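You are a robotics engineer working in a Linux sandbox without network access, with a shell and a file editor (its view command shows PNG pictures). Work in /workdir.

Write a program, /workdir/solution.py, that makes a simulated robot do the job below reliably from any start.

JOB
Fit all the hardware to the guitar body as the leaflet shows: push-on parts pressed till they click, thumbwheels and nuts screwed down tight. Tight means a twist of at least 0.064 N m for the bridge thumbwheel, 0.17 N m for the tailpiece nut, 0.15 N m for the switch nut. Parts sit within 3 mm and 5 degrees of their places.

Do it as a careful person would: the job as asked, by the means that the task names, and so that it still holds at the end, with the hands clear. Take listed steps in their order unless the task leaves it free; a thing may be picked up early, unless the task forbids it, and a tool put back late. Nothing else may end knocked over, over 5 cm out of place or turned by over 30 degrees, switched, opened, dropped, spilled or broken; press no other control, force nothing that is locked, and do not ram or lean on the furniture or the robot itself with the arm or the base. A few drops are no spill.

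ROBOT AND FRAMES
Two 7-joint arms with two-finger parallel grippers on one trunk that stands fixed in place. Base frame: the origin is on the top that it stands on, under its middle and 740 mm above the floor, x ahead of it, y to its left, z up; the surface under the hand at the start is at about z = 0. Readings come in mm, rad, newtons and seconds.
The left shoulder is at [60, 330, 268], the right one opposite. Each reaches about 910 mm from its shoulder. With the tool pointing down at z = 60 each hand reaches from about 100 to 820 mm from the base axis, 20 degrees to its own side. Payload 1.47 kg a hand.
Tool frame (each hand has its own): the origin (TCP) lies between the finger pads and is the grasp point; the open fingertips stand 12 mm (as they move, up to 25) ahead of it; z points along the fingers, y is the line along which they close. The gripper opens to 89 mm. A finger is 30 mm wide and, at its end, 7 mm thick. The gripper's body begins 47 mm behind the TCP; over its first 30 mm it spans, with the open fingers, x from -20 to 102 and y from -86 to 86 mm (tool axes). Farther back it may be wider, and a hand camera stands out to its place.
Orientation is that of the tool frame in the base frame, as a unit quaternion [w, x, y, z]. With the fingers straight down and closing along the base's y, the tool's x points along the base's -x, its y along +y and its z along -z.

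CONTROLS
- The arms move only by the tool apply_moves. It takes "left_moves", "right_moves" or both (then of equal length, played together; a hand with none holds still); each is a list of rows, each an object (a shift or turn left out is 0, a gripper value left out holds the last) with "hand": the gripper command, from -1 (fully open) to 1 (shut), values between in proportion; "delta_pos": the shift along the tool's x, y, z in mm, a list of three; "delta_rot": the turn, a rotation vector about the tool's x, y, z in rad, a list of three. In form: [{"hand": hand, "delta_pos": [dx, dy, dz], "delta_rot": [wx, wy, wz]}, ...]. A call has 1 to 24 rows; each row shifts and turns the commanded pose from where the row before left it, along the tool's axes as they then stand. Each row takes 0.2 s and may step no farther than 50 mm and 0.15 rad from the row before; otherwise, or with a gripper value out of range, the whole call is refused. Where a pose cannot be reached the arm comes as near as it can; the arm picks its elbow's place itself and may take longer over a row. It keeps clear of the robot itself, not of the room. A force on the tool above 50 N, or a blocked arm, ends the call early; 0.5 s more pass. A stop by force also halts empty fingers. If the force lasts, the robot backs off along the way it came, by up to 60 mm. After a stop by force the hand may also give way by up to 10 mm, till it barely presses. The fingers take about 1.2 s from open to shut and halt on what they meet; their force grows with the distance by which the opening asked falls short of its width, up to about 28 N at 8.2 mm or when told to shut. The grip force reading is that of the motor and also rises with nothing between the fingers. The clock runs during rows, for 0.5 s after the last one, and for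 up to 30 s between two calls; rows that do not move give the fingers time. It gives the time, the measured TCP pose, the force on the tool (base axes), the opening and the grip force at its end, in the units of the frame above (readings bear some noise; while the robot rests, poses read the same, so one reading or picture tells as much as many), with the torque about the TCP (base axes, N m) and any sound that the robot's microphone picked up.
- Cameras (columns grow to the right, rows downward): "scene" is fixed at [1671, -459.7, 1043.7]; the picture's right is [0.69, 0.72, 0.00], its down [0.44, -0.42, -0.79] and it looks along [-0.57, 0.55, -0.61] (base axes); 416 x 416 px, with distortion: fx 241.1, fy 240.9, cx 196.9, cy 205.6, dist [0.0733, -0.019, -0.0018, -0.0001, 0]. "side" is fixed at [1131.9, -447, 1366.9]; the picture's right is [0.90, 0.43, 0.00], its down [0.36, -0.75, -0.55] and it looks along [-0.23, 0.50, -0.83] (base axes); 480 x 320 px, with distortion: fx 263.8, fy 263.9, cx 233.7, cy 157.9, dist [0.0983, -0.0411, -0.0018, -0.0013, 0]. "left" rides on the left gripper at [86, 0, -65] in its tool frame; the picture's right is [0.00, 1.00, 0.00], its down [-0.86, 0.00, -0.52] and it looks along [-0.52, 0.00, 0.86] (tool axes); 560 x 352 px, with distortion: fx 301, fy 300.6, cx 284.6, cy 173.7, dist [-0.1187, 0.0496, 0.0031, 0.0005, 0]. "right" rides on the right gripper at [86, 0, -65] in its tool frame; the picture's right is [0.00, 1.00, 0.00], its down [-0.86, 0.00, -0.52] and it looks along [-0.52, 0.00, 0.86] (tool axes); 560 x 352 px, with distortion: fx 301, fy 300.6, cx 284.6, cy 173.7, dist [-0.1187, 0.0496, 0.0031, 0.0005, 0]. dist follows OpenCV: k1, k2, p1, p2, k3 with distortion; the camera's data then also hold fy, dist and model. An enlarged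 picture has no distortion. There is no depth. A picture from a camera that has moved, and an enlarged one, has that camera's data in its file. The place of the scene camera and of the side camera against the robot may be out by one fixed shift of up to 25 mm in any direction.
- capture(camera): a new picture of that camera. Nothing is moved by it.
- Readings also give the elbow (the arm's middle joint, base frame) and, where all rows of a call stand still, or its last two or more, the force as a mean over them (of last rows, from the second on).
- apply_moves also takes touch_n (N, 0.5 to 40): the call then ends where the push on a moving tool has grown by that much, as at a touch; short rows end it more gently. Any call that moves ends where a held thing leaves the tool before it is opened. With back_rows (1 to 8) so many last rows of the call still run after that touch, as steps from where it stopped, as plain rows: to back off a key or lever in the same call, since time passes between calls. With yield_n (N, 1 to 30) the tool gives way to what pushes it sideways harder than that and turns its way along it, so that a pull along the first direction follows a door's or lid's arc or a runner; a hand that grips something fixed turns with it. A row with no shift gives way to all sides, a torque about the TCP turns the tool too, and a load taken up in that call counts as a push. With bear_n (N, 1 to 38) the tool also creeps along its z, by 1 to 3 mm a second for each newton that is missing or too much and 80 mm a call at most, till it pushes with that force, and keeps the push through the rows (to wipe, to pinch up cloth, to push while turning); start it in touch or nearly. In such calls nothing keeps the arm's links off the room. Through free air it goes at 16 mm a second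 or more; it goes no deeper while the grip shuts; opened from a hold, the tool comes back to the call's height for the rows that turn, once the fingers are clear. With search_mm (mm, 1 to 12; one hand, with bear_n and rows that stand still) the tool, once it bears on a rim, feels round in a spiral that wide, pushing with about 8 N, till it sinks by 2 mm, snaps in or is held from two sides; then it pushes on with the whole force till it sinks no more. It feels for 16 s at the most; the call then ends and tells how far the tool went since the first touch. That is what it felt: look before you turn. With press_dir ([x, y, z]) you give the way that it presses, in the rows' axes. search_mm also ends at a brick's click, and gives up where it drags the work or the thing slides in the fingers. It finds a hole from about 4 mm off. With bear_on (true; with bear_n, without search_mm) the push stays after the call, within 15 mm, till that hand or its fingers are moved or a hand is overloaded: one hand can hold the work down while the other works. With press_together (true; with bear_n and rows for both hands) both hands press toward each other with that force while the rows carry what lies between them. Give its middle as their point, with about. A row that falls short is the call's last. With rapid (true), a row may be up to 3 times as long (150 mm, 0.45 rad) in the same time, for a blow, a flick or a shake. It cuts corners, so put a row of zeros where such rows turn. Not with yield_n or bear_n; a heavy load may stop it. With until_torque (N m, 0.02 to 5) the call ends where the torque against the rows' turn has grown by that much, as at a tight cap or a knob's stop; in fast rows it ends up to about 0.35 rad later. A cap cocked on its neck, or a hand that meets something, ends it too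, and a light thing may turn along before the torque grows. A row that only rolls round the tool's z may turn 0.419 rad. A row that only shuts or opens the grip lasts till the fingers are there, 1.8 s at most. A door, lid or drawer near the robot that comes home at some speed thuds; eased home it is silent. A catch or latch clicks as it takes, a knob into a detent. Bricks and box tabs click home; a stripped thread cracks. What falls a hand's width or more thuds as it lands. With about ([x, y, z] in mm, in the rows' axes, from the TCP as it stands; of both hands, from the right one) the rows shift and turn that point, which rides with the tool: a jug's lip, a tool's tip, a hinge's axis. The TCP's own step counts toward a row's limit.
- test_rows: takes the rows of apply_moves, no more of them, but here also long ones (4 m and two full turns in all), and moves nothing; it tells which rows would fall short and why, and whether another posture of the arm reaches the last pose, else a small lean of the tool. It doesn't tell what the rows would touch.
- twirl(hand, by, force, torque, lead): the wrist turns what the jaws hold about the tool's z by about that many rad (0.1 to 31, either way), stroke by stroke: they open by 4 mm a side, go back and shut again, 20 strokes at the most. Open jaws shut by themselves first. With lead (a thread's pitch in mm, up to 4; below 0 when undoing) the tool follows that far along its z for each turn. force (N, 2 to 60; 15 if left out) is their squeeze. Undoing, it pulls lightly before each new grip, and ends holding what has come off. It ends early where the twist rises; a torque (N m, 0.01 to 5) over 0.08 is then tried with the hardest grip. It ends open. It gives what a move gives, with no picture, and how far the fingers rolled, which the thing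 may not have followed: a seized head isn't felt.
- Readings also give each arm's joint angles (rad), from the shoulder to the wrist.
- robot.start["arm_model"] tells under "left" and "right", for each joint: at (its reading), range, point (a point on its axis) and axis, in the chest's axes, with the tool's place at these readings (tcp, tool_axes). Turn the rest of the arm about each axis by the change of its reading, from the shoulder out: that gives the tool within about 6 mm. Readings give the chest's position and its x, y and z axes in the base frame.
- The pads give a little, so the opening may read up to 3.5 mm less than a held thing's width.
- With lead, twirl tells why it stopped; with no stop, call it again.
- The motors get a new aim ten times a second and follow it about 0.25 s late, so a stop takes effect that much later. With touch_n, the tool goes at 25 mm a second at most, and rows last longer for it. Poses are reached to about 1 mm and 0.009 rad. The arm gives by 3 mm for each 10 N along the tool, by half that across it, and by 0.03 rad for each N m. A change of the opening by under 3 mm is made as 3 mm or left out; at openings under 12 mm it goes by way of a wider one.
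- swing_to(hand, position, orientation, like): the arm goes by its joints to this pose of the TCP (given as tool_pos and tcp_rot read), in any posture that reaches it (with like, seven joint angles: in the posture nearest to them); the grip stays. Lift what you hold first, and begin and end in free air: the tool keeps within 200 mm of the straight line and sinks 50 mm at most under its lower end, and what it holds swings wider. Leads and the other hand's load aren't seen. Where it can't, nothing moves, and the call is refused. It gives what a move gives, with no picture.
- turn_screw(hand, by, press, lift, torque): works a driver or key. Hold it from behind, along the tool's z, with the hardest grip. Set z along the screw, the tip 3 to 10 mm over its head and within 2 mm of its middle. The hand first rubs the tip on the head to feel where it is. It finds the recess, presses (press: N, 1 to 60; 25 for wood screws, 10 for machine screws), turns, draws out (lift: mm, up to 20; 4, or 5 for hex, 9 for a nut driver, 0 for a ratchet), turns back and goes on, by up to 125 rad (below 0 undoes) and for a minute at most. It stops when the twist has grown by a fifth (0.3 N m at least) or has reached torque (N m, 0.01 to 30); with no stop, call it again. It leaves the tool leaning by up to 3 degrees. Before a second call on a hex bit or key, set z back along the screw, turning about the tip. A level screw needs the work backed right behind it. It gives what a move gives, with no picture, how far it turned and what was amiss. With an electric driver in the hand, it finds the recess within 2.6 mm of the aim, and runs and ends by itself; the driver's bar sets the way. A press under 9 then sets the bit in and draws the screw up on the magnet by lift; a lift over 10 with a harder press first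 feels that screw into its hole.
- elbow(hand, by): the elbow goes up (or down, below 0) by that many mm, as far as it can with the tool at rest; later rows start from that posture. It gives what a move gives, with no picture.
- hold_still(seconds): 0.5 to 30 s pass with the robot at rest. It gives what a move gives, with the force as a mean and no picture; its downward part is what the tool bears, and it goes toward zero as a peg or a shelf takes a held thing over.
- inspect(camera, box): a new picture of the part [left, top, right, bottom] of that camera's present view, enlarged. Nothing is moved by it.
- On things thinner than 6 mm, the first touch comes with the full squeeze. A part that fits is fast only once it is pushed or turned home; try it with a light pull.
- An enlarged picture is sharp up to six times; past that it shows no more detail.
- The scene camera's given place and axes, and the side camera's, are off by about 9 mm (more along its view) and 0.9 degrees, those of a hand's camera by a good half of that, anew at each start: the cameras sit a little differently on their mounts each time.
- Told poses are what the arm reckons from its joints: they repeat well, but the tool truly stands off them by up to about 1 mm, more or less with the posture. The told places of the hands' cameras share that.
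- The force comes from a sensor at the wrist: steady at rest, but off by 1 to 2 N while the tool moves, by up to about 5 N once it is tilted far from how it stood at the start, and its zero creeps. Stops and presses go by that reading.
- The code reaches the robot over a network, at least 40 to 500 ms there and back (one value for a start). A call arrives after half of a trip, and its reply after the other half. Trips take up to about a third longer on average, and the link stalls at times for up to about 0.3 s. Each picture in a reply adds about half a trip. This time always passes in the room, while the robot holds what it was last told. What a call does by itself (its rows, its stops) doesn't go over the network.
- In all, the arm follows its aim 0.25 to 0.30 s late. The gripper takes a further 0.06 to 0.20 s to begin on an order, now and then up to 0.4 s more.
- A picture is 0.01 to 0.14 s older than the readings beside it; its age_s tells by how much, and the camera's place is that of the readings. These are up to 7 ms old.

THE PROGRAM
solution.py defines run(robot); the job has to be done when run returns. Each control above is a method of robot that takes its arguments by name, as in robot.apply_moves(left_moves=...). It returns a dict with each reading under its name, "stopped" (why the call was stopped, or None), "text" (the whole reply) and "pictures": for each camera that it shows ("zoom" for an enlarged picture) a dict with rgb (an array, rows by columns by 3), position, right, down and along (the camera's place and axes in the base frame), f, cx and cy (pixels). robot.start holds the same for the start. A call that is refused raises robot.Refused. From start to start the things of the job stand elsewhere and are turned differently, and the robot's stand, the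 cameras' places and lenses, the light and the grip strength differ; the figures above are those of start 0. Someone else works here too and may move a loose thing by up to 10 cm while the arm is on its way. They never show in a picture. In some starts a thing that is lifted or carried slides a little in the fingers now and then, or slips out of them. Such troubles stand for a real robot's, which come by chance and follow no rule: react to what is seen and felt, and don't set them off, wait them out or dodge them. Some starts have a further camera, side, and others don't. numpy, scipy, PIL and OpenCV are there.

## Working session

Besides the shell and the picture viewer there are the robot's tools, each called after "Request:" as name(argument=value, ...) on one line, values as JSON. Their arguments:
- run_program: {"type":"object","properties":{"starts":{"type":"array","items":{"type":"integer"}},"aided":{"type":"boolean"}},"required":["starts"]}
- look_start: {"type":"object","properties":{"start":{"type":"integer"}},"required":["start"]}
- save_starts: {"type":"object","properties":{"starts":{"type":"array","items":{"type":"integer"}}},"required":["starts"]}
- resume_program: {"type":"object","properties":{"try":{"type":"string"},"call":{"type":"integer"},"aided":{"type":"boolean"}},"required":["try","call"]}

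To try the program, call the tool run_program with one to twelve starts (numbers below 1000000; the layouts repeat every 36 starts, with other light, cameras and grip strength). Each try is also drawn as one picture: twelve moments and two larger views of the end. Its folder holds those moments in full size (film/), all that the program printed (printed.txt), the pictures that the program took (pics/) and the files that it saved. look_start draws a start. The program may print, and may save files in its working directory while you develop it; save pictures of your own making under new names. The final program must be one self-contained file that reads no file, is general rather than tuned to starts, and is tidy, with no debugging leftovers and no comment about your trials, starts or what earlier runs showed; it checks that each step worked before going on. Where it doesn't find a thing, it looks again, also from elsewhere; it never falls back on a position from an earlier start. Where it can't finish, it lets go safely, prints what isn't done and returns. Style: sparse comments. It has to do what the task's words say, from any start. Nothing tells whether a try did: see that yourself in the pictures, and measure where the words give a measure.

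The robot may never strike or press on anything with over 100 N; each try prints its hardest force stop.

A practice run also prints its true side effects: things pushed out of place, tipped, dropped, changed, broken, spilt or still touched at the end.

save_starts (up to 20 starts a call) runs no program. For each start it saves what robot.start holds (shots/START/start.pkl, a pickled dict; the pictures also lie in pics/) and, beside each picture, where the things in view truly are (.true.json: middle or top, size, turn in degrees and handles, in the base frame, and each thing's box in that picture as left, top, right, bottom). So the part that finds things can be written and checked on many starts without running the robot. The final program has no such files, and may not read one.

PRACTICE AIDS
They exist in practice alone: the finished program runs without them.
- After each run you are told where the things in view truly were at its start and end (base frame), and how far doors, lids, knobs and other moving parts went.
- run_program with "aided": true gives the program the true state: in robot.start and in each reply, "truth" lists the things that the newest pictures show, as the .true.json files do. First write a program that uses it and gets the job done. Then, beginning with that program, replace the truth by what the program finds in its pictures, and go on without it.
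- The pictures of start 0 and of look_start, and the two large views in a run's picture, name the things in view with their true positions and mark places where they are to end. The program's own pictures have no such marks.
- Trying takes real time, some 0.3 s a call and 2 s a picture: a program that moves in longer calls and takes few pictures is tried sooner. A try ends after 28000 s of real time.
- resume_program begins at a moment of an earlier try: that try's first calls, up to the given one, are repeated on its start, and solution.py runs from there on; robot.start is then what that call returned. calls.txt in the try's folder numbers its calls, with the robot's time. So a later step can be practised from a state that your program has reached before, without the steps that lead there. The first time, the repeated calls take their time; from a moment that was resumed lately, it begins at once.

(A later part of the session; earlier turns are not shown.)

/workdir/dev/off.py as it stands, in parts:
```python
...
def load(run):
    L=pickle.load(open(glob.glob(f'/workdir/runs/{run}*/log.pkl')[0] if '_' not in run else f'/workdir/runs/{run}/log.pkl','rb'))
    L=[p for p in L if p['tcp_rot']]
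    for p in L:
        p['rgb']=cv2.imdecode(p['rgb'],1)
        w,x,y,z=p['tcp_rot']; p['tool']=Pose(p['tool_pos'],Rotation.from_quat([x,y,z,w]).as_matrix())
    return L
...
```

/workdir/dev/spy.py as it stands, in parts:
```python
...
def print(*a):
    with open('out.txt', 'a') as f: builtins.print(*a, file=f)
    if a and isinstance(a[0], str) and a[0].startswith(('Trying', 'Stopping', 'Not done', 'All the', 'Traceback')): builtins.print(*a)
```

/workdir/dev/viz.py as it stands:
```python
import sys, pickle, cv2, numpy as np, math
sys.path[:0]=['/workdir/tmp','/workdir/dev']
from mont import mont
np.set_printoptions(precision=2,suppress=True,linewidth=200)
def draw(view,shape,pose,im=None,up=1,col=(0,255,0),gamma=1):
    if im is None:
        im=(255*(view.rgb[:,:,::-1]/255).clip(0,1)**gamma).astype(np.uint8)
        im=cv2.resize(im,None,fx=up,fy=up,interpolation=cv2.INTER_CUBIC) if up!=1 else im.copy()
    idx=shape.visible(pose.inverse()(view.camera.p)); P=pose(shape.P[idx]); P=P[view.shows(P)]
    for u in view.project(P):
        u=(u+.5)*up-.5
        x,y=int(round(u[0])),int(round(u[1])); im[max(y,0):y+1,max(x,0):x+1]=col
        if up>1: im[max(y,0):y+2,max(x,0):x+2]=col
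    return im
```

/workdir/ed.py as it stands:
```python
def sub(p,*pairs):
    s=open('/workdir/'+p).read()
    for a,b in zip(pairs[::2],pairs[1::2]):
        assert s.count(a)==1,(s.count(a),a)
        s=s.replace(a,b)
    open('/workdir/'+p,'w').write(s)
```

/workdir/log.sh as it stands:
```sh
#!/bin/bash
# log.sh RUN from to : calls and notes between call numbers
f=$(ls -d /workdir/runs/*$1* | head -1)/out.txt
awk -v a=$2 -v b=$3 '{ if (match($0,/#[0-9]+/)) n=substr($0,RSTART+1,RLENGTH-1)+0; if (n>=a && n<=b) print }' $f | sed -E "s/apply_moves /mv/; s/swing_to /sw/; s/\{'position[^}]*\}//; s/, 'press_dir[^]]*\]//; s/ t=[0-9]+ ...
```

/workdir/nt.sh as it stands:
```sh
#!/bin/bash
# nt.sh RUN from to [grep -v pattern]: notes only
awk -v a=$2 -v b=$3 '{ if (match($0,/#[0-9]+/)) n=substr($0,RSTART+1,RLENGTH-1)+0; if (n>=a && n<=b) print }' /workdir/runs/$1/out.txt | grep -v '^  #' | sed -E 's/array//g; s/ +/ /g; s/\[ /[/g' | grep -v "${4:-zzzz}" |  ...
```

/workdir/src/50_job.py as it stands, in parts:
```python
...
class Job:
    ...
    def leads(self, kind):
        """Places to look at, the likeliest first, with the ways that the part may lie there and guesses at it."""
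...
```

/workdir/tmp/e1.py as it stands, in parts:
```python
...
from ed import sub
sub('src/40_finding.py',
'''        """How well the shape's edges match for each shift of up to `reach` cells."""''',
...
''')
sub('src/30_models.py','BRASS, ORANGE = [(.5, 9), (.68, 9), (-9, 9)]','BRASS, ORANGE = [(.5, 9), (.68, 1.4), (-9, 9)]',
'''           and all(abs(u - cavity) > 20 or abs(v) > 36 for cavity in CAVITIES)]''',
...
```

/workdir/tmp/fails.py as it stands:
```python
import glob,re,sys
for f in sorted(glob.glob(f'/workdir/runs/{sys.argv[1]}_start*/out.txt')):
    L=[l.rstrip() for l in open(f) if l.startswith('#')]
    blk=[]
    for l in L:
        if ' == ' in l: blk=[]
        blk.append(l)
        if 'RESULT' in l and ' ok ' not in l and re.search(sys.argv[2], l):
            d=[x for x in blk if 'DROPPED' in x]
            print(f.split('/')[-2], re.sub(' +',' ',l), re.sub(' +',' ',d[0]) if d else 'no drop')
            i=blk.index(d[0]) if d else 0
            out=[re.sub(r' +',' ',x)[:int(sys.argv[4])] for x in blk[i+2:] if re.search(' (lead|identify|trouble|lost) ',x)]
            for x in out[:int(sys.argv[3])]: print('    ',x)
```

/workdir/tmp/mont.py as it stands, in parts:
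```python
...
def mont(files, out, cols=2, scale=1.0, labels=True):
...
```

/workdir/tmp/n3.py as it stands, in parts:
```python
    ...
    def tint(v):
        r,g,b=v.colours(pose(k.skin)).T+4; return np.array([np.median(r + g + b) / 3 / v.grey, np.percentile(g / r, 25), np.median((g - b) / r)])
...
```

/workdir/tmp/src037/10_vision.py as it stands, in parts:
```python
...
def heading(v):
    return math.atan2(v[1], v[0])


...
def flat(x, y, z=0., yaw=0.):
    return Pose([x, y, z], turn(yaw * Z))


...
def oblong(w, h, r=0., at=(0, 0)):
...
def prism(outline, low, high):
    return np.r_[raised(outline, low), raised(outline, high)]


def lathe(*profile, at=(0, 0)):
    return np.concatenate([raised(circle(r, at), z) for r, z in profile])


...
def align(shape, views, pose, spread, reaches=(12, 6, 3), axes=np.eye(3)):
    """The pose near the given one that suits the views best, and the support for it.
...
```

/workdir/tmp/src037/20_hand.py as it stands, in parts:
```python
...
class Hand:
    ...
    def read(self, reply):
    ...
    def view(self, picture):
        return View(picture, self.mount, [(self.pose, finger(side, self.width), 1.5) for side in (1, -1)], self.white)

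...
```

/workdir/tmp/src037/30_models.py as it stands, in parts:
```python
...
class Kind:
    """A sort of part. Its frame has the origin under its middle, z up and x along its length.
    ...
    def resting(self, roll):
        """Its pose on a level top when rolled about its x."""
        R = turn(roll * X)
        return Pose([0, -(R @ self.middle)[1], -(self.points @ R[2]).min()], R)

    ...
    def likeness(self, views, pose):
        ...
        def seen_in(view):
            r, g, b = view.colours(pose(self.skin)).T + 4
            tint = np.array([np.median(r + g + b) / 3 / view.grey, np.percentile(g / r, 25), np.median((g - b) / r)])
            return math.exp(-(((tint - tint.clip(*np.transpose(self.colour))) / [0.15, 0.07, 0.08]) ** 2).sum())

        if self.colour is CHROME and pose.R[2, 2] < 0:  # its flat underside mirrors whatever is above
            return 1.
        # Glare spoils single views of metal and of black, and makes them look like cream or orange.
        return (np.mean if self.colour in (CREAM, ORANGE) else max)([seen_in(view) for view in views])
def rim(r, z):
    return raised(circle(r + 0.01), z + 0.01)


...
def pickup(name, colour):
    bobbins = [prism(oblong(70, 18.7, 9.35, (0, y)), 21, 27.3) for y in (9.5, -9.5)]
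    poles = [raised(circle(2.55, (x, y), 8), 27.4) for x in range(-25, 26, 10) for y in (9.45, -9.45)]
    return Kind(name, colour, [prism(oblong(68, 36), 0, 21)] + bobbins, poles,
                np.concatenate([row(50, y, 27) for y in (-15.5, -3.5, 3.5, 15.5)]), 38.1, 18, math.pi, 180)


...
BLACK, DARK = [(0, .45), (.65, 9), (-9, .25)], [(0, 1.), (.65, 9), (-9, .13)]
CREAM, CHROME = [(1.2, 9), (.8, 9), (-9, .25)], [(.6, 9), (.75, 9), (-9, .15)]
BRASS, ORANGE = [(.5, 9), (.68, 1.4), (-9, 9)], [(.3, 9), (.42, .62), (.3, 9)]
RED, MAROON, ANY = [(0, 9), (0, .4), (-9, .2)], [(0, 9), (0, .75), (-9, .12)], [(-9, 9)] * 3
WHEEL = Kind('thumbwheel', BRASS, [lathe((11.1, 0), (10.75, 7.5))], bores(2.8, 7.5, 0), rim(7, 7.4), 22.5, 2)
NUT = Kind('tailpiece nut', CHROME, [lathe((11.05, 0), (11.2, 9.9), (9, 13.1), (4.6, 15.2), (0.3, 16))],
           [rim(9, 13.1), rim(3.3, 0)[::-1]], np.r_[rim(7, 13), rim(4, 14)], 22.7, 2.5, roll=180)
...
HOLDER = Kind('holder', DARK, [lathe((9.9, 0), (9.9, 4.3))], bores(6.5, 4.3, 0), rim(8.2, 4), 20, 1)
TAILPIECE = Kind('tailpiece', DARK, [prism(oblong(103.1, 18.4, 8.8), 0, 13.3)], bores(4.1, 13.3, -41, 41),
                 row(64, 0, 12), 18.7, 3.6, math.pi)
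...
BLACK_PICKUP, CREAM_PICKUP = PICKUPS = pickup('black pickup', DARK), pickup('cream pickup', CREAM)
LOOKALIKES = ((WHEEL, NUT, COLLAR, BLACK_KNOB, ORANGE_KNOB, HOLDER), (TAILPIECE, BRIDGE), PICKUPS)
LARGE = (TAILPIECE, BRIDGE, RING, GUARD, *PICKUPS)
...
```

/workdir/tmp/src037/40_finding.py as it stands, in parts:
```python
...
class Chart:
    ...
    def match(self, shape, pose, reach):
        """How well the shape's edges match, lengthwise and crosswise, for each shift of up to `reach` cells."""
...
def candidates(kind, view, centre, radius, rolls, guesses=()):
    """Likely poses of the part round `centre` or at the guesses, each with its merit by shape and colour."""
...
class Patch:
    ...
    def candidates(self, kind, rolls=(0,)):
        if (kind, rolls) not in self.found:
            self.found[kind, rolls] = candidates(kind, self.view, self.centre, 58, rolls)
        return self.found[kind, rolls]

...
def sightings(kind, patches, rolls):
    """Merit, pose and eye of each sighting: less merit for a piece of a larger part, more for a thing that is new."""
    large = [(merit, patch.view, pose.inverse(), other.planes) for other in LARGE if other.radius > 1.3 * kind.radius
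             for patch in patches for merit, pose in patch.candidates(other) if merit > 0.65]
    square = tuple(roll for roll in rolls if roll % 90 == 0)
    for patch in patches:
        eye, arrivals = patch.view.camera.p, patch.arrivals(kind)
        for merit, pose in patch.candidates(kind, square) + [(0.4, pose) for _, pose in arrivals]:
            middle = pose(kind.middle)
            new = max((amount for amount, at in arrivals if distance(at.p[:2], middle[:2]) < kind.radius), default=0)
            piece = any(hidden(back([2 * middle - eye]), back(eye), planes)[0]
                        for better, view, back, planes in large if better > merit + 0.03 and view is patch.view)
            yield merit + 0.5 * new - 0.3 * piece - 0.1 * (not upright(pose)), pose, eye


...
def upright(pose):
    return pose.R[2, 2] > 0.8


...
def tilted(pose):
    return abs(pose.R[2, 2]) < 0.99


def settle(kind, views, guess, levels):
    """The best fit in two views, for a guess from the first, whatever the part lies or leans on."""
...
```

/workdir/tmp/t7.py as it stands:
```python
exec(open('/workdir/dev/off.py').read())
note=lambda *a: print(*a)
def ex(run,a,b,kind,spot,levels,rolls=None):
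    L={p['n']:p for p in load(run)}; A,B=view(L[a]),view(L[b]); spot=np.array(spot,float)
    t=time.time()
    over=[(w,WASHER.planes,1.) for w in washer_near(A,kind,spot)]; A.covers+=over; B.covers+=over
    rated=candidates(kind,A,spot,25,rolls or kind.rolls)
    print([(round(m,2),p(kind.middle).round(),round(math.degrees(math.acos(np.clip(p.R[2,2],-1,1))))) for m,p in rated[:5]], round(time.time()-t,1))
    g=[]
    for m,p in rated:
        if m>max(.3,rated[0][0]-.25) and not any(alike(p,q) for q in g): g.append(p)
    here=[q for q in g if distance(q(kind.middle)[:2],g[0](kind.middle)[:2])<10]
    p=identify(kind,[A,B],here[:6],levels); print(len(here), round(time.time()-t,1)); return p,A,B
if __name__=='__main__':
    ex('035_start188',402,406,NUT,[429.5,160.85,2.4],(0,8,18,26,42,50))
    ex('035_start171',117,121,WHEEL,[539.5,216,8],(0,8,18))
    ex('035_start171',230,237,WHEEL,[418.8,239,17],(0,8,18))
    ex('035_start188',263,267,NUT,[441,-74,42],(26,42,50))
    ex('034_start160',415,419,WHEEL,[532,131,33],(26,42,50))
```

View /workdir/tmp/a.png

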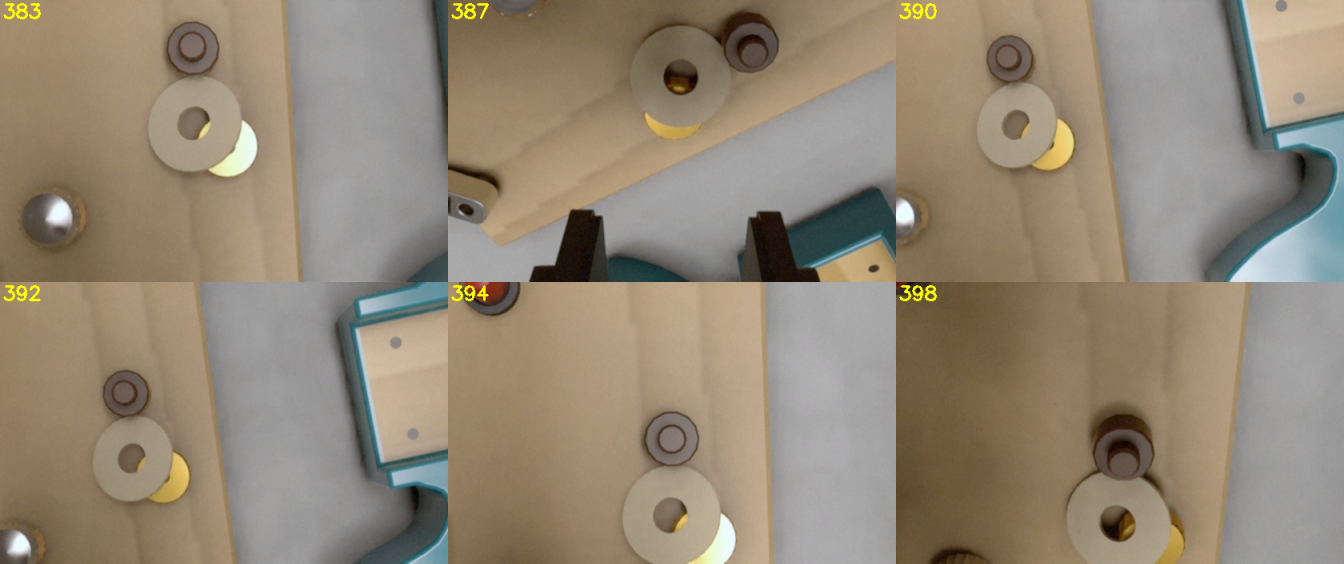

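```bash
cd /workdir; cat > tmp/st.py <<'E'
import glob,re,collections,numpy as np
W=collections.defaultdict(list); F=collections.defaultdict(list); leads=collections.Counter(); M=collections.defaultdict(list)
for f in sorted(glob.glob('/workdir/runs/03[57]_start*/out.txt')):
    L=open(f).read().split('\n'); kind=None; lead=None; tilt=0
    calls=[]
    for i,l in enumerate(L):
        m=re.match(r'#\d+ == (.*?) \[',l)
        if m: kind=m[1]
        m=re.match(r'#\d+ identify .* tilt ([\d.]+)',l)
        if m: tilt=float(m[1])
        m=re.match(r'#\d+ lead .*\[(.*)\] ([\d.]+)',l)
        if m:
            if lead: leads[lead[0],False]+=1; M[lead[0],False].append(lead[1])
            z=float(m[1].split()[2]); lead=('pure' if z in (8,42) else 'shape', float(m[2]))
        if 'RESULT' in l and lead: leads[lead[0],False]+=1; lead=None
        m=re.match(r'  #\d+ .*?p=\[(.*?)\] F=\[(.*?)\].* w=([\d.]+) g=([\d.]+)',l)
        if m:
            c=(eval(m[1]),eval(m[2]),float(m[3]),float(m[4]),'touch_n' in l)
            if 'touch_n' in l and lead: leads[lead[0],True]+=1; M[lead[0],True].append(lead[1]); lead=None
            if len(calls)>3 and calls[-1][3]>18 and calls[-1][2]>5 and calls[-2][3]<18 and c[0][2]>calls[-1][0][2]+20 and c[3]>18:
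                W[kind,'up' if tilt<.5 else 'other'].append(calls[-1][2])
                z=[k for k in calls[-7:] if not k[4] and k[3]<5 and k[0][2]>calls[-1][0][2]+12]
                if z: F[kind].append(c[1][2]-z[-1][1][2])
            calls.append(c)
for k in sorted(W): print(k,len(W[k]),np.sort(W[k])[[0,min(1,len(W[k])-1),len(W[k])//2,-1]])
for k in sorted(F): print(k,np.sort(F[k])[[0,1,len(F[k])//2,-1]].round(1))
print(leads)
for k in M: print(k,np.percentile(M[k],[5,25,50,75,95]))
E
python3 tmp/st.py; python3 tmp/fails.py 037 "knob|guard|bridge|thumb|switch nut" 3 95 | cut -c1-125
```

```text
('black knob', 'other') 22 [21.9 21.9 21.9 22.8]
('black knob', 'up') 81 [21.9 21.9 22.7 22.9]
('black pickup', 'other') 2 [37.9 70.5 70.5 70.5]
('black pickup', 'up') 24 [37.9 38.  38.1 38.2]
('bridge', 'other') 2 [10.8 11.3 11.3 11.3]
('bridge', 'up') 31 [13.9 13.9 14.  15.1]
('cream pickup', 'up') 28 [37.9 37.9 38.1 38.2]
('orange knob', 'other') 14 [21.9 21.9 22.4 22.9]
('orange knob', 'up') 88 [21.9 21.9 22.7 22.9]
('pickguard', 'up') 30 [50.8 51.3 52.4 53.3]
('pickup ring', 'up') 47 [49.9 49.9 50.  50.2]
('switch nut', 'other') 1 [24.8 24.8 24.8 24.8]
('switch nut', 'up') 22 [23.9 24.  24.8 24.9]
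('switch tip', 'other') 21 [11.9 11.9 12.  12.5]
('switch tip', 'up') 1 [12.3 12.3 12.3 12.3]
('switch washer', 'other') 1 [34.8 34.8 34.8 34.8]
('switch washer', 'up') 24 [34.3 34.3 34.8 35. ]
('tailpiece', 'up') 38 [18.6 18.7 18.9 19.7]
('tailpiece nut', 'other') 15 [21.9 21.9 22.3 24. ]
('tailpiece nut', 'up') 77 [18.8 21.9 22.7 22.9]
('thumbwheel', 'up') 66 [21.9 21.9 22.8 22.9]
black knob [-1.  -1.  -0.2  0.7]
black pickup [-1.7 -1.7 -1.4 -0.9]
bridge [-1.5 -0.9 -0.6 -0.2]
cream pickup [-2.3 -1.8 -1.3 -0.5]
orange knob [-1.1 -0.8 -0.2  0.8]
pickguard [-0.9 -0.8 -0.2  0.3]
pickup ring [-1.1 -0.8 -0.3  0.6]
switch nut [-0.8 -0.7 -0.4  0.1]
switch tip [-0.6 -0.5 -0.2  0.5]
switch washer [-0.5 -0.5 -0.1  0.2]
tailpiece [-1.5 -1.3 -0.9 -0.5]
tailpiece nut [-3.9 -1.1 -0.5  0.7]
thumbwheel [-1.  -1.  -0.3  0.3]
Counter({('shape', True): 519, ('pure', False): 433, ('shape', False): 331, ('pure', True): 4})
('shape', True) [0.65  0.84  0.91  1.065 1.42 ]
('shape', False) [0.38 0.47 0.58 0.82 1.1 ]
('pure', False) [0.75 0.9  0.9  0.9  0.9 ]
('pure', True) [0.9 0.9 0.9 0.9 0.9]
037_start210 #1084 RESULT pickguard FAIL 6 922 162 #937 DROPPED pickguard [604.3 -7.9 110.4]
     #946 identify pickguard 0.87 [] [585.16 -51.55 52.1 ] tilt 0.44
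     #961 trouble something is in the way of the fingers at the pickguard
     #970 identify pickguard 0.87 [] [584.14 -51.9 51.61] tilt 0.41
037_start211 #260 RESULT thumbwheel LOST 1 106 154 #121 DROPPED thumbwheel [527.5 163.8 115.1]
     #128 identify thumbwheel 0.47 [0.31 0.28 0.18 0.18 0.25] [533.3 143.67 29.1 ] tilt 1.57
     #133 identify thumbwheel 0.46 [0.24 0.31 0.19 0.19 0.28] [541.46 144.62 53.07] tilt 1.57
     #138 lead thumbwheel [542.17 209.34 9.84] 1.29
037_start211 #1159 RESULT switch nut LOST 0 1062 97 no drop
     #1070 identify switch nut 0.28 [0.28 0.31 0.26 0.15 0.28] [ 468.33 -239.6 29.95] tilt 0.0
     #1070 lead switch nut [ 529.85 -254.31 48.12] 0.98
     #1077 identify switch nut 0.3 [0.27 0.28 0.34 0.19 0.29] [ 516.64 -242.1 29.95] tilt 0.0
037_start212 #1007 RESULT switch nut LOST 0 914 93 no drop
     #917 lead switch nut [ 472.5 -112.5 42. ] 0.9
     #919 lead switch nut [ 552.5 -120. 42. ] 0.9
     #922 lead switch nut [536.25 202.5 42. ] 0.9
037_start213 #569 RESULT bridge LOST 1 460 109 #480 DROPPED bridge [425.3 71.6 121. ]
     #494 lead bridge [ 546.25 -197.5 42. ] 0.75
     #497 lead bridge [ 490. -171.25 42. ] 0.7
     #499 lead bridge [ 483.75 -191.25 42. ] 0.66
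037_start213 #1572 RESULT black knob FAIL 6 1202 370 #1216 DROPPED black knob [444. -73.2 116.8]
     #1223 lead black knob [395.05 -58.76 1.28] 1.19
     #1229 identify black knob 0.64 [0.2 0.18 0.33 0.23 0.33] [394.04 -60.79 10.94] tilt 1.57
     #1242 trouble something is in the way of the fingers at the black knob
037_start213 #1665 RESULT black knob LOST 1 1572 93 #1587 DROPPED black knob [426.6 419. 116.9]
     #1594 identify black knob 0.81 [0.22 0.22 0.35 0.3 0.35] [436.8 428.74 10.95] tilt 1.57
     #1621 identify black knob 0.55 [0.2 0.18 0.39 0.27 0.29] [443.18 -77.29 67.04] tilt 0.08
     #1625 lead black knob [445.43 -76.83 62.09] 1.03
037_start213 #1863 RESULT orange knob FAIL 6 1665 198 #1681 DROPPED orange knob [508.9 87.2 115.6]
     #1688 lead orange knob [522.62 157.32 9.5 ] 1.31
     #1695 identify orange knob 0.81 [0.23 0.19 0.2 0.32 0.19] [519.84 160.21 10.99] tilt 1.57
     #1719 identify orange knob 0.75 [0.24 0.22 0.2 0.27 0.18] [459.85 -65.94 52.99] tilt 1.57
037_start214 #988 RESULT pickguard LOST 1 877 111 #898 DROPPED pickguard [ 426.8 -166.7 108.9]
     #907 identify pickguard 0.39 [] [ 451.37 -198.76 9.92] tilt 0.16
     #910 identify pickguard 0.31 [] [ 431.86 -188.16 9.85] tilt 0.0
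     #914 lead pickguard [ 461.25 -227.5 8. ] 0.9
037_start214 #1133 RESULT switch nut LOST 0 1029 104 no drop
     #1032 lead switch nut [510. -92.5 42. ] 0.9
     #1034 lead switch nut [563.75 -92.5 42. ] 0.9
     #1036 lead switch nut [597.5 -30. 42. ] 0.9
037_start214 #2476 RESULT orange knob FAIL 6 1352 1124 #1368 DROPPED orange knob [426.7 371.9 114.7]
     #1374 lead orange knob [435.73 414.42 6.84] 1.35
     #1380 identify orange knob 0.82 [0.3 0.23 0.2 0.45 0.15] [434.17 413.52 17.5 ] tilt 0.0
     #1401 identify orange knob 0.78 [0.27 0.23 0.16 0.39 0.15] [447.5 36.53 51.5 ] tilt 0.0
037_start214 #2576 RESULT orange knob LOST 1 2476 100 #2525 DROPPED orange knob [559.8 -29.3 113.8]
     #2534 identify orange knob 0.49 [0.21 0.21 0.18 0.27 0.21] [575.12 -56. 51.5 ] tilt 0.0
     #2538 lead orange knob [578.8 -54.32 43.7 ] 1.3
     #2544 identify orange knob 0.55 [0.21 0.23 0.16 0.26 0.15] [578.92 -54.78 52.93] tilt 1.57
037_start215 #1727 RESULT orange knob LOST 0 1678 49 no drop
     #1681 lead orange knob [ 417.5 -302.5 8. ] 0.9
     #1683 lead orange knob [ 516.25 -238.75 8. ] 0.9
     #1685 lead orange knob [ 473.75 -213.75 8. ] 0.9
037_start216 #1531 RESULT switch nut LOST 0 1451 80 no drop
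     #1454 lead switch nut [516.25 151.25 42. ] 0.9
     #1456 lead switch nut [ 511.25 -141.25 42. ] 0.9
     #1459 lead switch nut [ 576.25 -136.25 42. ] 0.9
037_start217 #259 RESULT thumbwheel LOST 1 117 142 #133 DROPPED thumbwheel [533.5 191.2 115. ]
     #140 identify thumbwheel 0.39 [0.28 0.13 0.21 0.21 0.19] [518.6 196.7 53.09] tilt 1.57
     #145 identify thumbwheel 0.41 [0.26 0.25 0.36 0.2 0.21] [523.31 198.49 49. ] tilt 1.05
     #149 lead thumbwheel [604.11 227.35 11.45] 0.97
037_start217 #1577 RESULT black knob LOST 0 1501 76 no drop
     #1508 identify black knob 0.37 [0.46 0.33 0.27 0.2 0.32] [596.62 -13.68 35.5 ] tilt 0.0
     #1508 lead black knob [ 407.5 -341.25 8. ] 0.9
     #1511 lead black knob [ 413.75 -297.5 8. ] 0.9
037_start219 #1126 RESULT switch nut LOST 0 1018 108 no drop
     #1021 lead switch nut [ 598.75 -241.25 8. ] 0.9
     #1025 lead switch nut [ 575. -207.5 8. ] 0.9
     #1027 lead switch nut [ 565. -106.25 42. ] 0.9
037_start220 #268 RESULT thumbwheel LOST 0 115 153 no drop
     #123 identify thumbwheel 0.54 [0.73 0.45 0.35 0.35 0.45] [463.52 361.65 11.75] tilt 0.0
     #123 lead thumbwheel [467.57 307.14 5.59] 0.58
     #130 identify thumbwheel 0.52 [0.71 0.49 0.33 0.33 0.46] [463.28 305.58 11.75] tilt 0.0
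037_start220 #510 RESULT bridge LOST 0 486 24 no drop
     #488 lead bridge [369.74 327.19 2.41] 0.8
     #494 identify bridge 0.22 [0.18] [346.54 307.9 20.8 ] tilt 1.54
     #494 lead bridge [500. 268.75 42. ] 0.77
```

```bash
cd /workdir; F="above\|probe\|guitar\|check\|held\|eased"; ./nt.sh 037_start211 138 150 "$F" | cut -c1-100; echo; ./nt.sh 037_start217 149 160 "$F"| cut -c1-100; echo; ./nt.sh 037_start213 1229 1572 "$F\|grip own" | cut -c1-100 | head -40; python3 - <<'E'
exec(open('/workdir/dev/off.py').read())
ims=[]
for run,lo,hi,k in (('037_start211',139,146,2),('037_start217',150,157,2),('037_start213',1224,1229,2),('037_start210',938,946,2),('037_start214',899,904,1),('037_start214',905,907,1),('037_start213',1610,1621,2)):
    L=[p for p in load(run) if lo<=p['n']<=hi][-k:]
    for p in L:
        im=(255*(p['rgb'][:,:,::-1]/p['white'][::-1]/255).clip(0,1)**.7).astype(np.uint8).copy()
        im=cv2.resize(im,(560,352)); cv2.putText(im,run[-3:]+' '+str(p['n']),(3,22),0,.8,(0,255,255),2); ims.append(im)
mont(ims,'/workdir/tmp/a.png',4,0.7)
E
```

```text
#138 lead thumbwheel [542.17 209.34 9.84] 1.29
#141 grip own 0.6 crowd 2.76 clash 0.0 strain 0.09 roll -1.32
#145 identify thumbwheel 0.45 [0.19 0.19 0.11 0.11 0.22] [562.17 215.69 11.09] tilt 1.57
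#145 grip own 0.6 crowd 2.53 clash 0.0 strain 0.09 roll -1.32
#148 identify thumbwheel 0.39 [0.22 0.19 0.13 0.12 0.23] [522.13 215.87 29.08] tilt 1.57
#148 lead thumbwheel [593.75 117.5 8. ] 0.9

#149 lead thumbwheel [604.11 227.35 11.45] 0.97
#151 lead thumbwheel [556.94 264.5 16.38] 0.91
#153 grip own 0.6 crowd 2.27 clash 0.0 strain 0.14 roll 1.67
#157 identify thumbwheel 0.38 [0.13 0.15 0.05 0.05 0.2 ] [573.1 267.62 19.09] tilt 1.57

#1229 identify black knob 0.64 [0.2 0.18 0.33 0.23 0.33] [394.04 -60.79 10.94] tilt 1.57
#1235 contact [414.79 -70.66 44.16] [-6.15 22.88 24.17] [0.1 0. 7.4]
#1241 dragged [-0.92 0.39 0. ] [-0.4 0.4 5.9]
#1242 trouble something is in the way of the fingers at the black knob
#1251 identify black knob 0.76 [0.21 0.21 0.36 0.24 0.36] [386.87 -57.61 11. ] tilt 1.57
#1257 contact [396.29 -87.6 43.12] [-11.26 20.81 24.33] [0. -0.9 6.9]
#1264 dragged [-0.89 0.46 0. ] [-0.6 -0.8 4.8]
#1265 trouble something is in the way of the fingers at the black knob
#1274 identify black knob 0.76 [0.22 0.2 0.38 0.27 0.36] [377.59 -53.77 11. ] tilt 1.57
#1284 set down 42.07390512342536
#1294 identify black knob 0.7 [0.21 0.21 0.32 0.27 0.35] [445.17 -74.44 52.98] tilt 1.57
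#1303 set down 42.30000000000001
#1313 identify black knob 0.73 [0.21 0.21 0.33 0.26 0.35] [444.85 -74.24 52.98] tilt 1.57
#1322 set down 42.08981491701896
#1332 identify black knob 0.72 [0.22 0.21 0.33 0.26 0.33] [443. -76.24 52.94] tilt 1.57
#1341 set down 41.79513331505686
#1344 trouble no grip on the black knob suits its place
#1351 identify black knob 0.72 [0.22 0.21 0.33 0.26 0.36] [444.5 -73.99 52.97] tilt 1.57
#1360 set down 41.85960049497048
#1370 identify black knob 0.7 [0.21 0.21 0.32 0.28 0.34] [443.69 -75.69 52.94] tilt 1.57
#1379 set down 42.118427612855314
#1389 identify black knob 0.73 [0.22 0.22 0.34 0.27 0.37] [444.48 -74.11 53. ] tilt 1.57
#1398 set down 42.01479318675379
#1408 identify black knob 0.72 [0.22 0.22 0.33 0.28 0.33] [443.41 -74.48 53. ] tilt 1.57
#1417 set down 42.1888683024573
#1420 trouble no grip on the black knob suits its place
#1427 identify black knob 0.73 [0.21 0.21 0.31 0.27 0.33] [443.64 -75.16 52.99] tilt 1.57
#1436 set down 42.00958315773996
#1446 identify black knob 0.71 [0.22 0.21 0.33 0.26 0.33] [444.41 -74.03 52.94] tilt 1.57
#1455 set down 41.78728121211785
#1465 identify black knob 0.72 [0.23 0.21 0.33 0.28 0.35] [444.01 -75.8 53. ] tilt 1.57
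#1474 set down 42.002539147386685
#1484 identify black knob 0.72 [0.2 0.21 0.33 0.27 0.32] [443.47 -75.22 52.94] tilt 1.57
#1493 set down 41.905579591447264
#1496 trouble no grip on the black knob suits its place
#1503 identify black knob 0.72 [0.21 0.2 0.31 0.27 0.31] [443.46 -76.1 53. ] tilt 1.57
#1512 set down 42.01008097943003
#1522 identify black knob 0.72 [0.22 0.21 0.33 0.27 0.37] [443.74 -75.14 52.99] tilt 1.57
#1531 set down 42.00055808651751
#1541 identify black knob 0.71 [0.21 0.2 0.33 0.27 0.34] [443.37 -75.44 53. ] tilt 1.57
```

View /workdir/tmp/a.png

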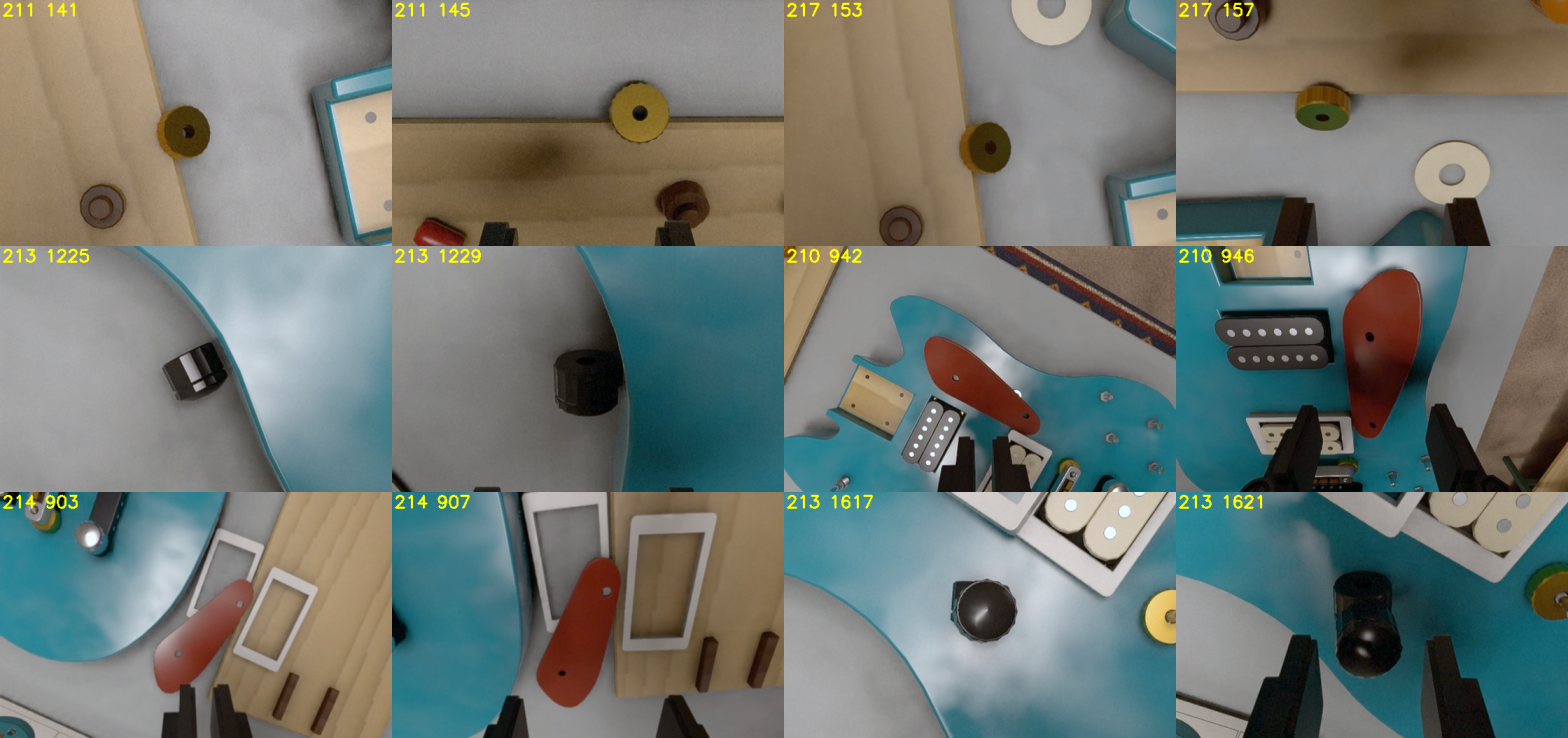

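```bash
cd /workdir; ./log.sh 037_start213 1294 1323 | cut -c1-130; python3 - <<'E'
exec(open('/workdir/dev/off.py').read())
np.set_printoptions(precision=2,suppress=True)
for p in load('037_start213'):
    if 1290<=p['n']<=1342: print(p['n'],p['tool'].p,'z',p['tool'].R[:,2],'x',p['tool'].R[:,0])
E
for f in runs/037_start*/out.txt; do awk '/== /{n=0} /set down/{n++} /RESULT/{ if (n>2) print FILENAME, n, $0}' $f; done | cut -c1-100
```

```text
#1294 identify black knob 0.7 [0.21 0.21 0.32 0.27 0.35] [445.17 -74.44 52.98] tilt 1.57
#1294 grip own 0.0 crowd 0.1 clash 0.0 strain 0.0 roll -0.05
 #1295 mvr p=[444.9,-74.6,114.2] F=[-0.4,-0.4,0.3] w=29.1 
 #1296 mvr p=[445.5,-73.9,114.0] F=[-0.7,-0.4,0.5] w=29.1 
 #1297 mvr T p=[445.4,-74.0,69.4] F=[-0.3,0.0,0.4] w=29.1 
 #1298 mvr p=[445.4,-74.1,69.3] F=[-0.2,0.0,0.6] w=21.9 g=27.5 
 #1299 mvr p=[444.8,-74.3,114.9] F=[-0.6,-0.2,0.3] w=21.9 g=27.9 
 #1300 mvr p=[444.2,-75.1,116.0] F=[-0.6,-0.1,0.1] w=21.9 g=27.9 
#1301 guitar [524.14 -65.31 0.01] 89.15 support 0.89
 #1302 mvr p=[444.6,-74.0,80.5] F=[-0.3,-0.2,0.2] w=21.9 g=28.3 
 #1303 mvr T p=[445.0,-73.6,69.6] F=[-0.5,-0.2,0.5] w=21.9 g=27.7 STOP:row 10 touch 
#1303 set down 42.30000000000001
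 #1304 mvr p=[445.0,-73.6,69.5] F=[-0.4,-0.2,0.2] w=29.1 
 #1305 mvr p=[445.0,-73.6,69.6] F=[-0.3,-0.2,0.3] w=29.1 
 #1306 mvr p=[444.0,-74.2,123.0] F=[-0.5,-0.4,0.5] w=29.1 
 #1307 mvr p=[444.4,-74.5,164.7] F=[-0.6,-0.6,0.1] w=29.1 
 #1308 swr p=[402.0,-102.6,207.2] F=[-1.0,-0.6,0.4] w=29.1 
#1309 above [(0.88,([445.,-74.,55.])),(0.66,([446.,-74.,59.])),(0.6,([446.,-73.,56.]))]
#1309 grip own 0.0 crowd 0.08 clash 0.0 strain 0.0 roll -0.07
 #1310 mvr p=[402.3,-102.4,207.1] F=[-0.7,-0.4,0.4] w=32.1 
 #1311 swr p=[445.0,-74.1,165.4] F=[-0.3,-0.2,0.2] w=32.1 
 #1312 mvr p=[445.5,-73.5,114.2] F=[-0.3,-0.1,0.8] w=32.1 
#1313 identify black knob 0.73 [0.21 0.21 0.33 0.26 0.35] [444.85 -74.24 52.98] tilt 1.57
#1313 grip own 0.0 crowd 0.08 clash 0.0 strain 0.0 roll -0.04
 #1314 mvr p=[445.1,-73.8,113.9] F=[-0.1,-0.1,0.5] w=29.1 
 #1315 mvr p=[445.1,-73.8,113.9] F=[-0.2,-0.3,0.5] w=29.1 
 #1316 mvr T p=[444.7,-74.3,68.6] F=[-0.6,-0.6,0.3] w=29.1 
 #1317 mvr p=[444.7,-74.3,68.7] F=[-0.6,-0.6,0.3] w=21.9 g=28.0 
 #1318 mvr p=[444.7,-74.0,114.6] F=[0.0,-0.2,0.4] w=21.9 g=27.7 
 #1319 mvr p=[444.9,-74.0,114.4] F=[-0.4,-0.4,0.6] w=21.9 g=27.6 
#1320 guitar [523.65 -66.66 -0.75] 89.11 support 0.82
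 #1321 mvr p=[443.0,-75.6,81.9] F=[-0.7,0.1,0.3] w=21.9 g=27.8 
 #1322 mvr T p=[443.0,-75.7,68.8] F=[0.0,-0.2,1.1] w=21.9 g=27.8 STOP:row 11 touch 
#1322 set down 42.08981491701896
 #1323 mvr p=[442.9,-75.7,68.8] F=[0.0,-0.1,0.4] w=29.1 
1290 [ 401.6 -103.6  206.9] z [ 0.36  0.25 -0.9 ] x [0.75 0.5  0.44]
1294 [445.1 -74.5 114.1] z [ 0.  0. -1.] x [0.87 0.49 0.  ]
1301 [444.2 -75.1 116. ] z [ 0.  0. -1.] x [0.87 0.49 0.  ]
1309 [ 402.  -102.6  207.2] z [ 0.36  0.24 -0.9 ] x [0.75 0.5  0.44]
1313 [445.5 -73.5 114.2] z [-0.  0. -1.] x [0.87 0.49 0.  ]
1320 [444.9 -74.  114.4] z [-0. -0. -1.] x [ 0.87  0.49 -0.  ]
1328 [ 400.9 -103.7  207.8] z [ 0.36  0.24 -0.9 ] x [0.75 0.5  0.43]
1332 [443.5 -76.2 113.6] z [-0.  0. -1.] x [ 0.88  0.48 -0.  ]
1339 [443.3 -75.4 114.7] z [-0.  0. -1.] x [ 0.87  0.48 -0.  ]
runs/037_start213/out.txt 16 #1572 RESULT black knob FAIL 6 1202 370
runs/037_start214/out.txt 5 #2476 RESULT orange knob FAIL 6 1352 1124
runs/037_start215/out.txt 3 #582 RESULT tailpiece nut ok 3 323 259
```

```bash
cd /workdir; export OMP_NUM_THREADS=1; cat > tmp/t9.py <<'E'
exec(open('/workdir/tmp/t7.py').read().split('if __name__')[0])
np.set_printoptions(precision=2,suppress=True)
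L={p['n']:p for p in load('037_start220')}; V=[view(L[394]),view(L[398])]
res=[]
for r in (9,9.4,9.8):
  for r2 in (4.5,5,5.5):
    for h in (14,16,18,20):
        k=Kind('peg',DARK,[lathe((r,0),(r,10)),lathe((r2,10),(r2,h))],[rim(r2,10)],rim(7,10),19,1)
        p,s=settle(k,V,flat(522,304,8),(8,)); res.append((round(s,2),r,r2,h))
print(sorted(res)[-4:])
L={p['n']:p for p in load('037_start214')}; V=[view(L[518]),view(L[522])]
res=[]
for l in (68,69,70,71):
  for w in (36,37,38):
    for t in (1.5,2.5,3.5):
      for bl,bw in ((68,36),(66,34)):
        k=Kind('p',ANY,[prism(oblong(bl,bw),t,21),prism(oblong(l,w),0,t)]+[prism(oblong(70,18.7,9.35,(0,y)),21,27.3) for y in (9.5,-9.5)],[],rim(7,10),38,1,math.pi)
        g=flat(600,-16,42,math.radians(21))@k.resting(math.pi)
        ss=[align(k.shape,[v],g,[3,3,0,0,0,3])[1] for v in V]; res.append((round(np.mean(ss),2),l,w,t,bl,bw))
print(sorted(res)[-6:])
E
python3 tmp/t9.py
```

```text
[(0.77, 9, 5, 16), (0.77, 9, 5, 18), (0.77, 9.4, 5, 14), (0.8, 9, 5, 14)]
[(np.float64(0.23), 70, 38, 1.5, 66, 34), (np.float64(0.23), 70, 38, 1.5, 68, 36), (np.float64(0.23), 70, 38, 2.5, 66, 34), (np.float64(0.23), 70, 38, 2.5, 68, 36), (np.float64(0.23), 70, 38, 3.5, 66, 34), (np.float64(0.23), 70, 38, 3.5, 68, 36)]
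```

```bash
cd /workdir; export OMP_NUM_THREADS=1; cat > tmp/t9.py <<'E'
exec(open('/workdir/tmp/t7.py').read().split('if __name__')[0])
np.set_printoptions(precision=2,suppress=True)
L={p['n']:p for p in load('037_start214')}; V=[view(L[518]),view(L[522])]
k=Kind('p',ANY,[prism(oblong(68,36),2,21),prism(oblong(70,38),0,2)]+[prism(oblong(70,18.7,9.35,(0,y)),21,27.3) for y in (9.5,-9.5)],[],rim(7,10),38,1,math.pi)
c=candidates(k,V[0],np.array([600,-13,42.]),25,(180,)); print([(round(m,2),p(k.middle),math.degrees(heading(p.R[:,0]))) for m,p in c[:3]])
g,s=settle(k,V,c[0][1],(42,)); print(s,g(k.middle),g.R[2])
res=[]
for l in (68,69,70,71):
  for w in (36,37,38):
    for t in (1.5,2.5,3.5):
      for bl,bw in ((68,36),(66,34)):
        k=Kind('p',ANY,[prism(oblong(bl,bw),t,21),prism(oblong(l,w),0,t)]+[prism(oblong(70,18.7,9.35,(0,y)),21,27.3) for y in (9.5,-9.5)],[],rim(7,10),38,1,math.pi)
        ss=[align(k.shape,[v],g,[3,3,0,0,0,3])[1] for v in V]; res.append((round(float(np.mean(ss)),2),l,w,t,bl,bw))
print(sorted(res)[-6:])
E
python3 tmp/t9.py
```

```text
[(0.92, array([608.21,  -8.11,  48.75]), 119.72784562409909), (0.5, array([585.87,  -3.85,  55.59]), 31.300200407052216), (0.41, array([599.75, -29.43,  57.03]), 29.229624232980914)]
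0.6538867192258039 [608.18  -7.04  53.56] [ 0.04  0.02 -1.  ]
[(0.74, 69, 37, 2.5, 68, 36), (0.74, 69, 37, 3.5, 66, 34), (0.75, 68, 36, 3.5, 68, 36), (0.76, 69, 36, 2.5, 68, 36), (0.76, 69, 37, 3.5, 68, 36), (0.77, 69, 36, 3.5, 68, 36)]
```

```bash
cd /workdir; export OMP_NUM_THREADS=1; python3 - <<'E'
from ed import sub
sub('src/30_models.py', """            return math.exp(-(((tint - tint.clip(*np.transpose(self.colour))) / [0.15, 0.07, 0.08]) ** 2).sum())

        if self.colour is CHROME and pose.R[2, 2] < 0:  # its flat underside mirrors whatever is above
            return 1.
""", """            off = (tint - tint.clip(*np.transpose(self.colour))) / [0.15, 0.07, 0.08]
            return math.exp(-(off[int(self.colour is BRASS and tilted(pose)):] ** 2).sum())  # aslant, brass looks dark

        if self.colour is CHROME and pose.R[2, 2] < 0:  # its flat underside mirrors whatever is above
            return 1.
        if self in PICKUPS and not upright(pose):
            return 0.85
""",
"""    return Kind(name, colour, [prism(oblong(68, 36), 0, 21)] + bobbins, poles,""",
"""    return Kind(name, colour, [prism(oblong(68, 36), 0, 21), prism(oblong(69, 36.4), 0, 3)] + bobbins, poles,""",
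"""TAILPIECE = Kind(""", """POST = Kind('post', DARK, [lathe((9.1, 0), (9.1, 10)), lathe((5, 10), (5, 15))], [rim(5, 10)], rim(7, 10), 18, 1)
TAILPIECE = Kind(""",
"ORANGE_KNOB, HOLDER)", "ORANGE_KNOB, HOLDER, POST)")
sub('src/40_finding.py', "[(0.4, pose) for _, pose in arrivals]", "[(0.3, pose) for _, pose in arrivals]",
"yield merit + 0.5 * new - 0.3 * piece", "yield merit * (1 + 0.5 * new) - 0.3 * piece")
E
cat > tmp/t10.py <<'E'
exec(open('/workdir/tmp/t7.py').read().split('if __name__')[0])
np.set_printoptions(precision=2,suppress=True)
ex('037_start211',141,145,WHEEL,[542,209,8],(0,8,18))
ex('037_start217',153,157,WHEEL,[557,264.5,16],(0,8,18))
ex('037_start220',394,398,NUT,[524,303.7,-5],(0,8,18))
ex('037_start211',623,627,CREAM_PICKUP,[580,-258,8],(0,8,18))
ex('037_start214',518,522,BLACK_PICKUP,[599.8,-12.7,38],(26,42,50))
ex('037_start219',636,640,CREAM_PICKUP,[602,-208,20],(0,8,18))
ex('037_start220',572,576,CREAM_PICKUP,[579,-230,8],(0,8,18))
print('false ones')
ex('037_start217',751,755,BLACK_PICKUP,[500,99,42],(26,42,50))
ex('037_start211',613,617,CREAM_PICKUP,[511,-335,23],(0,8,18))
ex('035_start171',230,237,WHEEL,[418.8,239,17],(0,8,18))
E
python3 tmp/t10.py 2>&1 | sed 's/array//g; s/np.float64//g'
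```

```text
[(0.75, ([541., 214.,   8.]), 27), (0.72, ([541., 214.,  11.]), 38), (0.48, ([520., 215.,  17.]), 90), (0.47, ([562., 215.,  19.]), 91), (0.46, ([562., 215.,  19.]), 89)] 0.1
identify thumbwheel 0.79 [0.24 0.2  0.35 0.43 0.17 0.16] [540.66 213.76   5.78] tilt 0.44
2 0.5
[(0.76, ([550., 264.,  12.]), 37), (0.75, ([550., 264.,  10.]), 33), (0.5, ([571., 265.,  30.]), 89), (0.47, ([571., 265.,  30.]), 91), (0.41, ([564., 260.,  24.]), 92)] 0.1
identify thumbwheel 0.86 [0.21 0.19 0.32 0.43 0.19 0.17] [551.05 263.63   9.62] tilt 0.57
1 0.4
[(0.7, ([521., 305.,   2.]), 0), (0.69, ([520., 306.,   3.]), 14), (0.61, ([521., 305., -12.]), 34), (0.6, ([520., 305., -14.]), 33), (0.58, ([522., 306., -27.]), 123)] 0.2
identify tailpiece nut 0.64 [0.42 0.31 0.26 0.21 0.42 0.78] [522.57 304.06  16.  ] tilt 0.0
11 0.9
[(0.77, ([ 573., -259.,   17.]), 180), (0.63, ([ 575., -261.,   21.]), 166), (0.54, ([ 577., -265.,   15.]), 93), (0.52, ([ 574., -260.,   23.]), 122), (0.51, ([ 571., -255.,   26.]), 160)] 0.5
identify cream pickup 0.68 [0.16] [ 571.97 -259.31   17.02] tilt 3.03
3 2.2
[(0.84, ([608.,  -8.,  54.]), 180), (0.53, ([604., -10.,  52.]), 89), (0.49, ([599., -13.,  51.]), 92), (0.44, ([609.,  -7.,  56.]), 123), (0.43, ([606.,  -9.,  59.]), 124)] 0.5
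identify black pickup 0.68 [0.19] [607.95  -7.73  53.16] tilt 3.09
1 1.3
[(0.6, ([ 594., -207.,   26.]), 180), (0.56, ([ 598., -206.,   31.]), 163), (0.54, ([ 591., -208.,   32.]), 159), (0.45, ([ 594., -210.,   41.]), 88), (0.44, ([ 605., -206.,   40.]), 86)] 0.5
identify cream pickup 0.72 [0.14] [ 594.81 -210.6    20.53] tilt 2.96
7 3.6
[(0.75, ([ 581., -213.,   16.]), 180), (0.47, ([ 573., -218.,   19.]), 91), (0.46, ([ 578., -215.,   32.]), 163), (0.46, ([ 587., -224.,   21.]), 180), (0.44, ([ 584., -213.,   18.]), 124)] 0.5
identify cream pickup 0.64 [0.14] [ 581.   -214.86   21.2 ] tilt 2.94
1 1.3
false ones
[(0.81, ([499.,  98.,  46.]), 180), (0.47, ([498.,  92.,  55.]), 158), (0.45, ([499., 115.,  47.]), 180), (0.43, ([497.,  95.,  60.]), 90), (0.39, ([497., 107.,  57.]), 147)] 0.5
identify black pickup 0.57 [0.18] [500.8   95.82  35.71] tilt 3.11
1 1.3
[(0.7, ([ 511., -339.,   44.]), 180), (0.62, ([ 501., -332.,   26.]), 180), (0.58, ([ 507., -327.,   43.]), 90), (0.57, ([ 515., -329.,   42.]), 90), (0.5, ([ 502., -340.,   44.]), 91)] 0.5
identify cream pickup 0.48 [0.22] [ 505.66 -336.21   15.14] tilt 3.06
4 2.5
[(0.67, ([401., 253.,  41.]), 91), (0.66, ([422., 232.,  43.]), 92), (0.63, ([416., 241.,  17.]), 84), (0.6, ([402., 254.,  27.]), 92), (0.56, ([417., 241.,  19.]), 95)] 0.1
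identify thumbwheel 0.55 [0.33 0.28 0.27 0.18 0.36 0.28] [406.97 247.28  29.1 ] tilt 1.57
3 0.5
```

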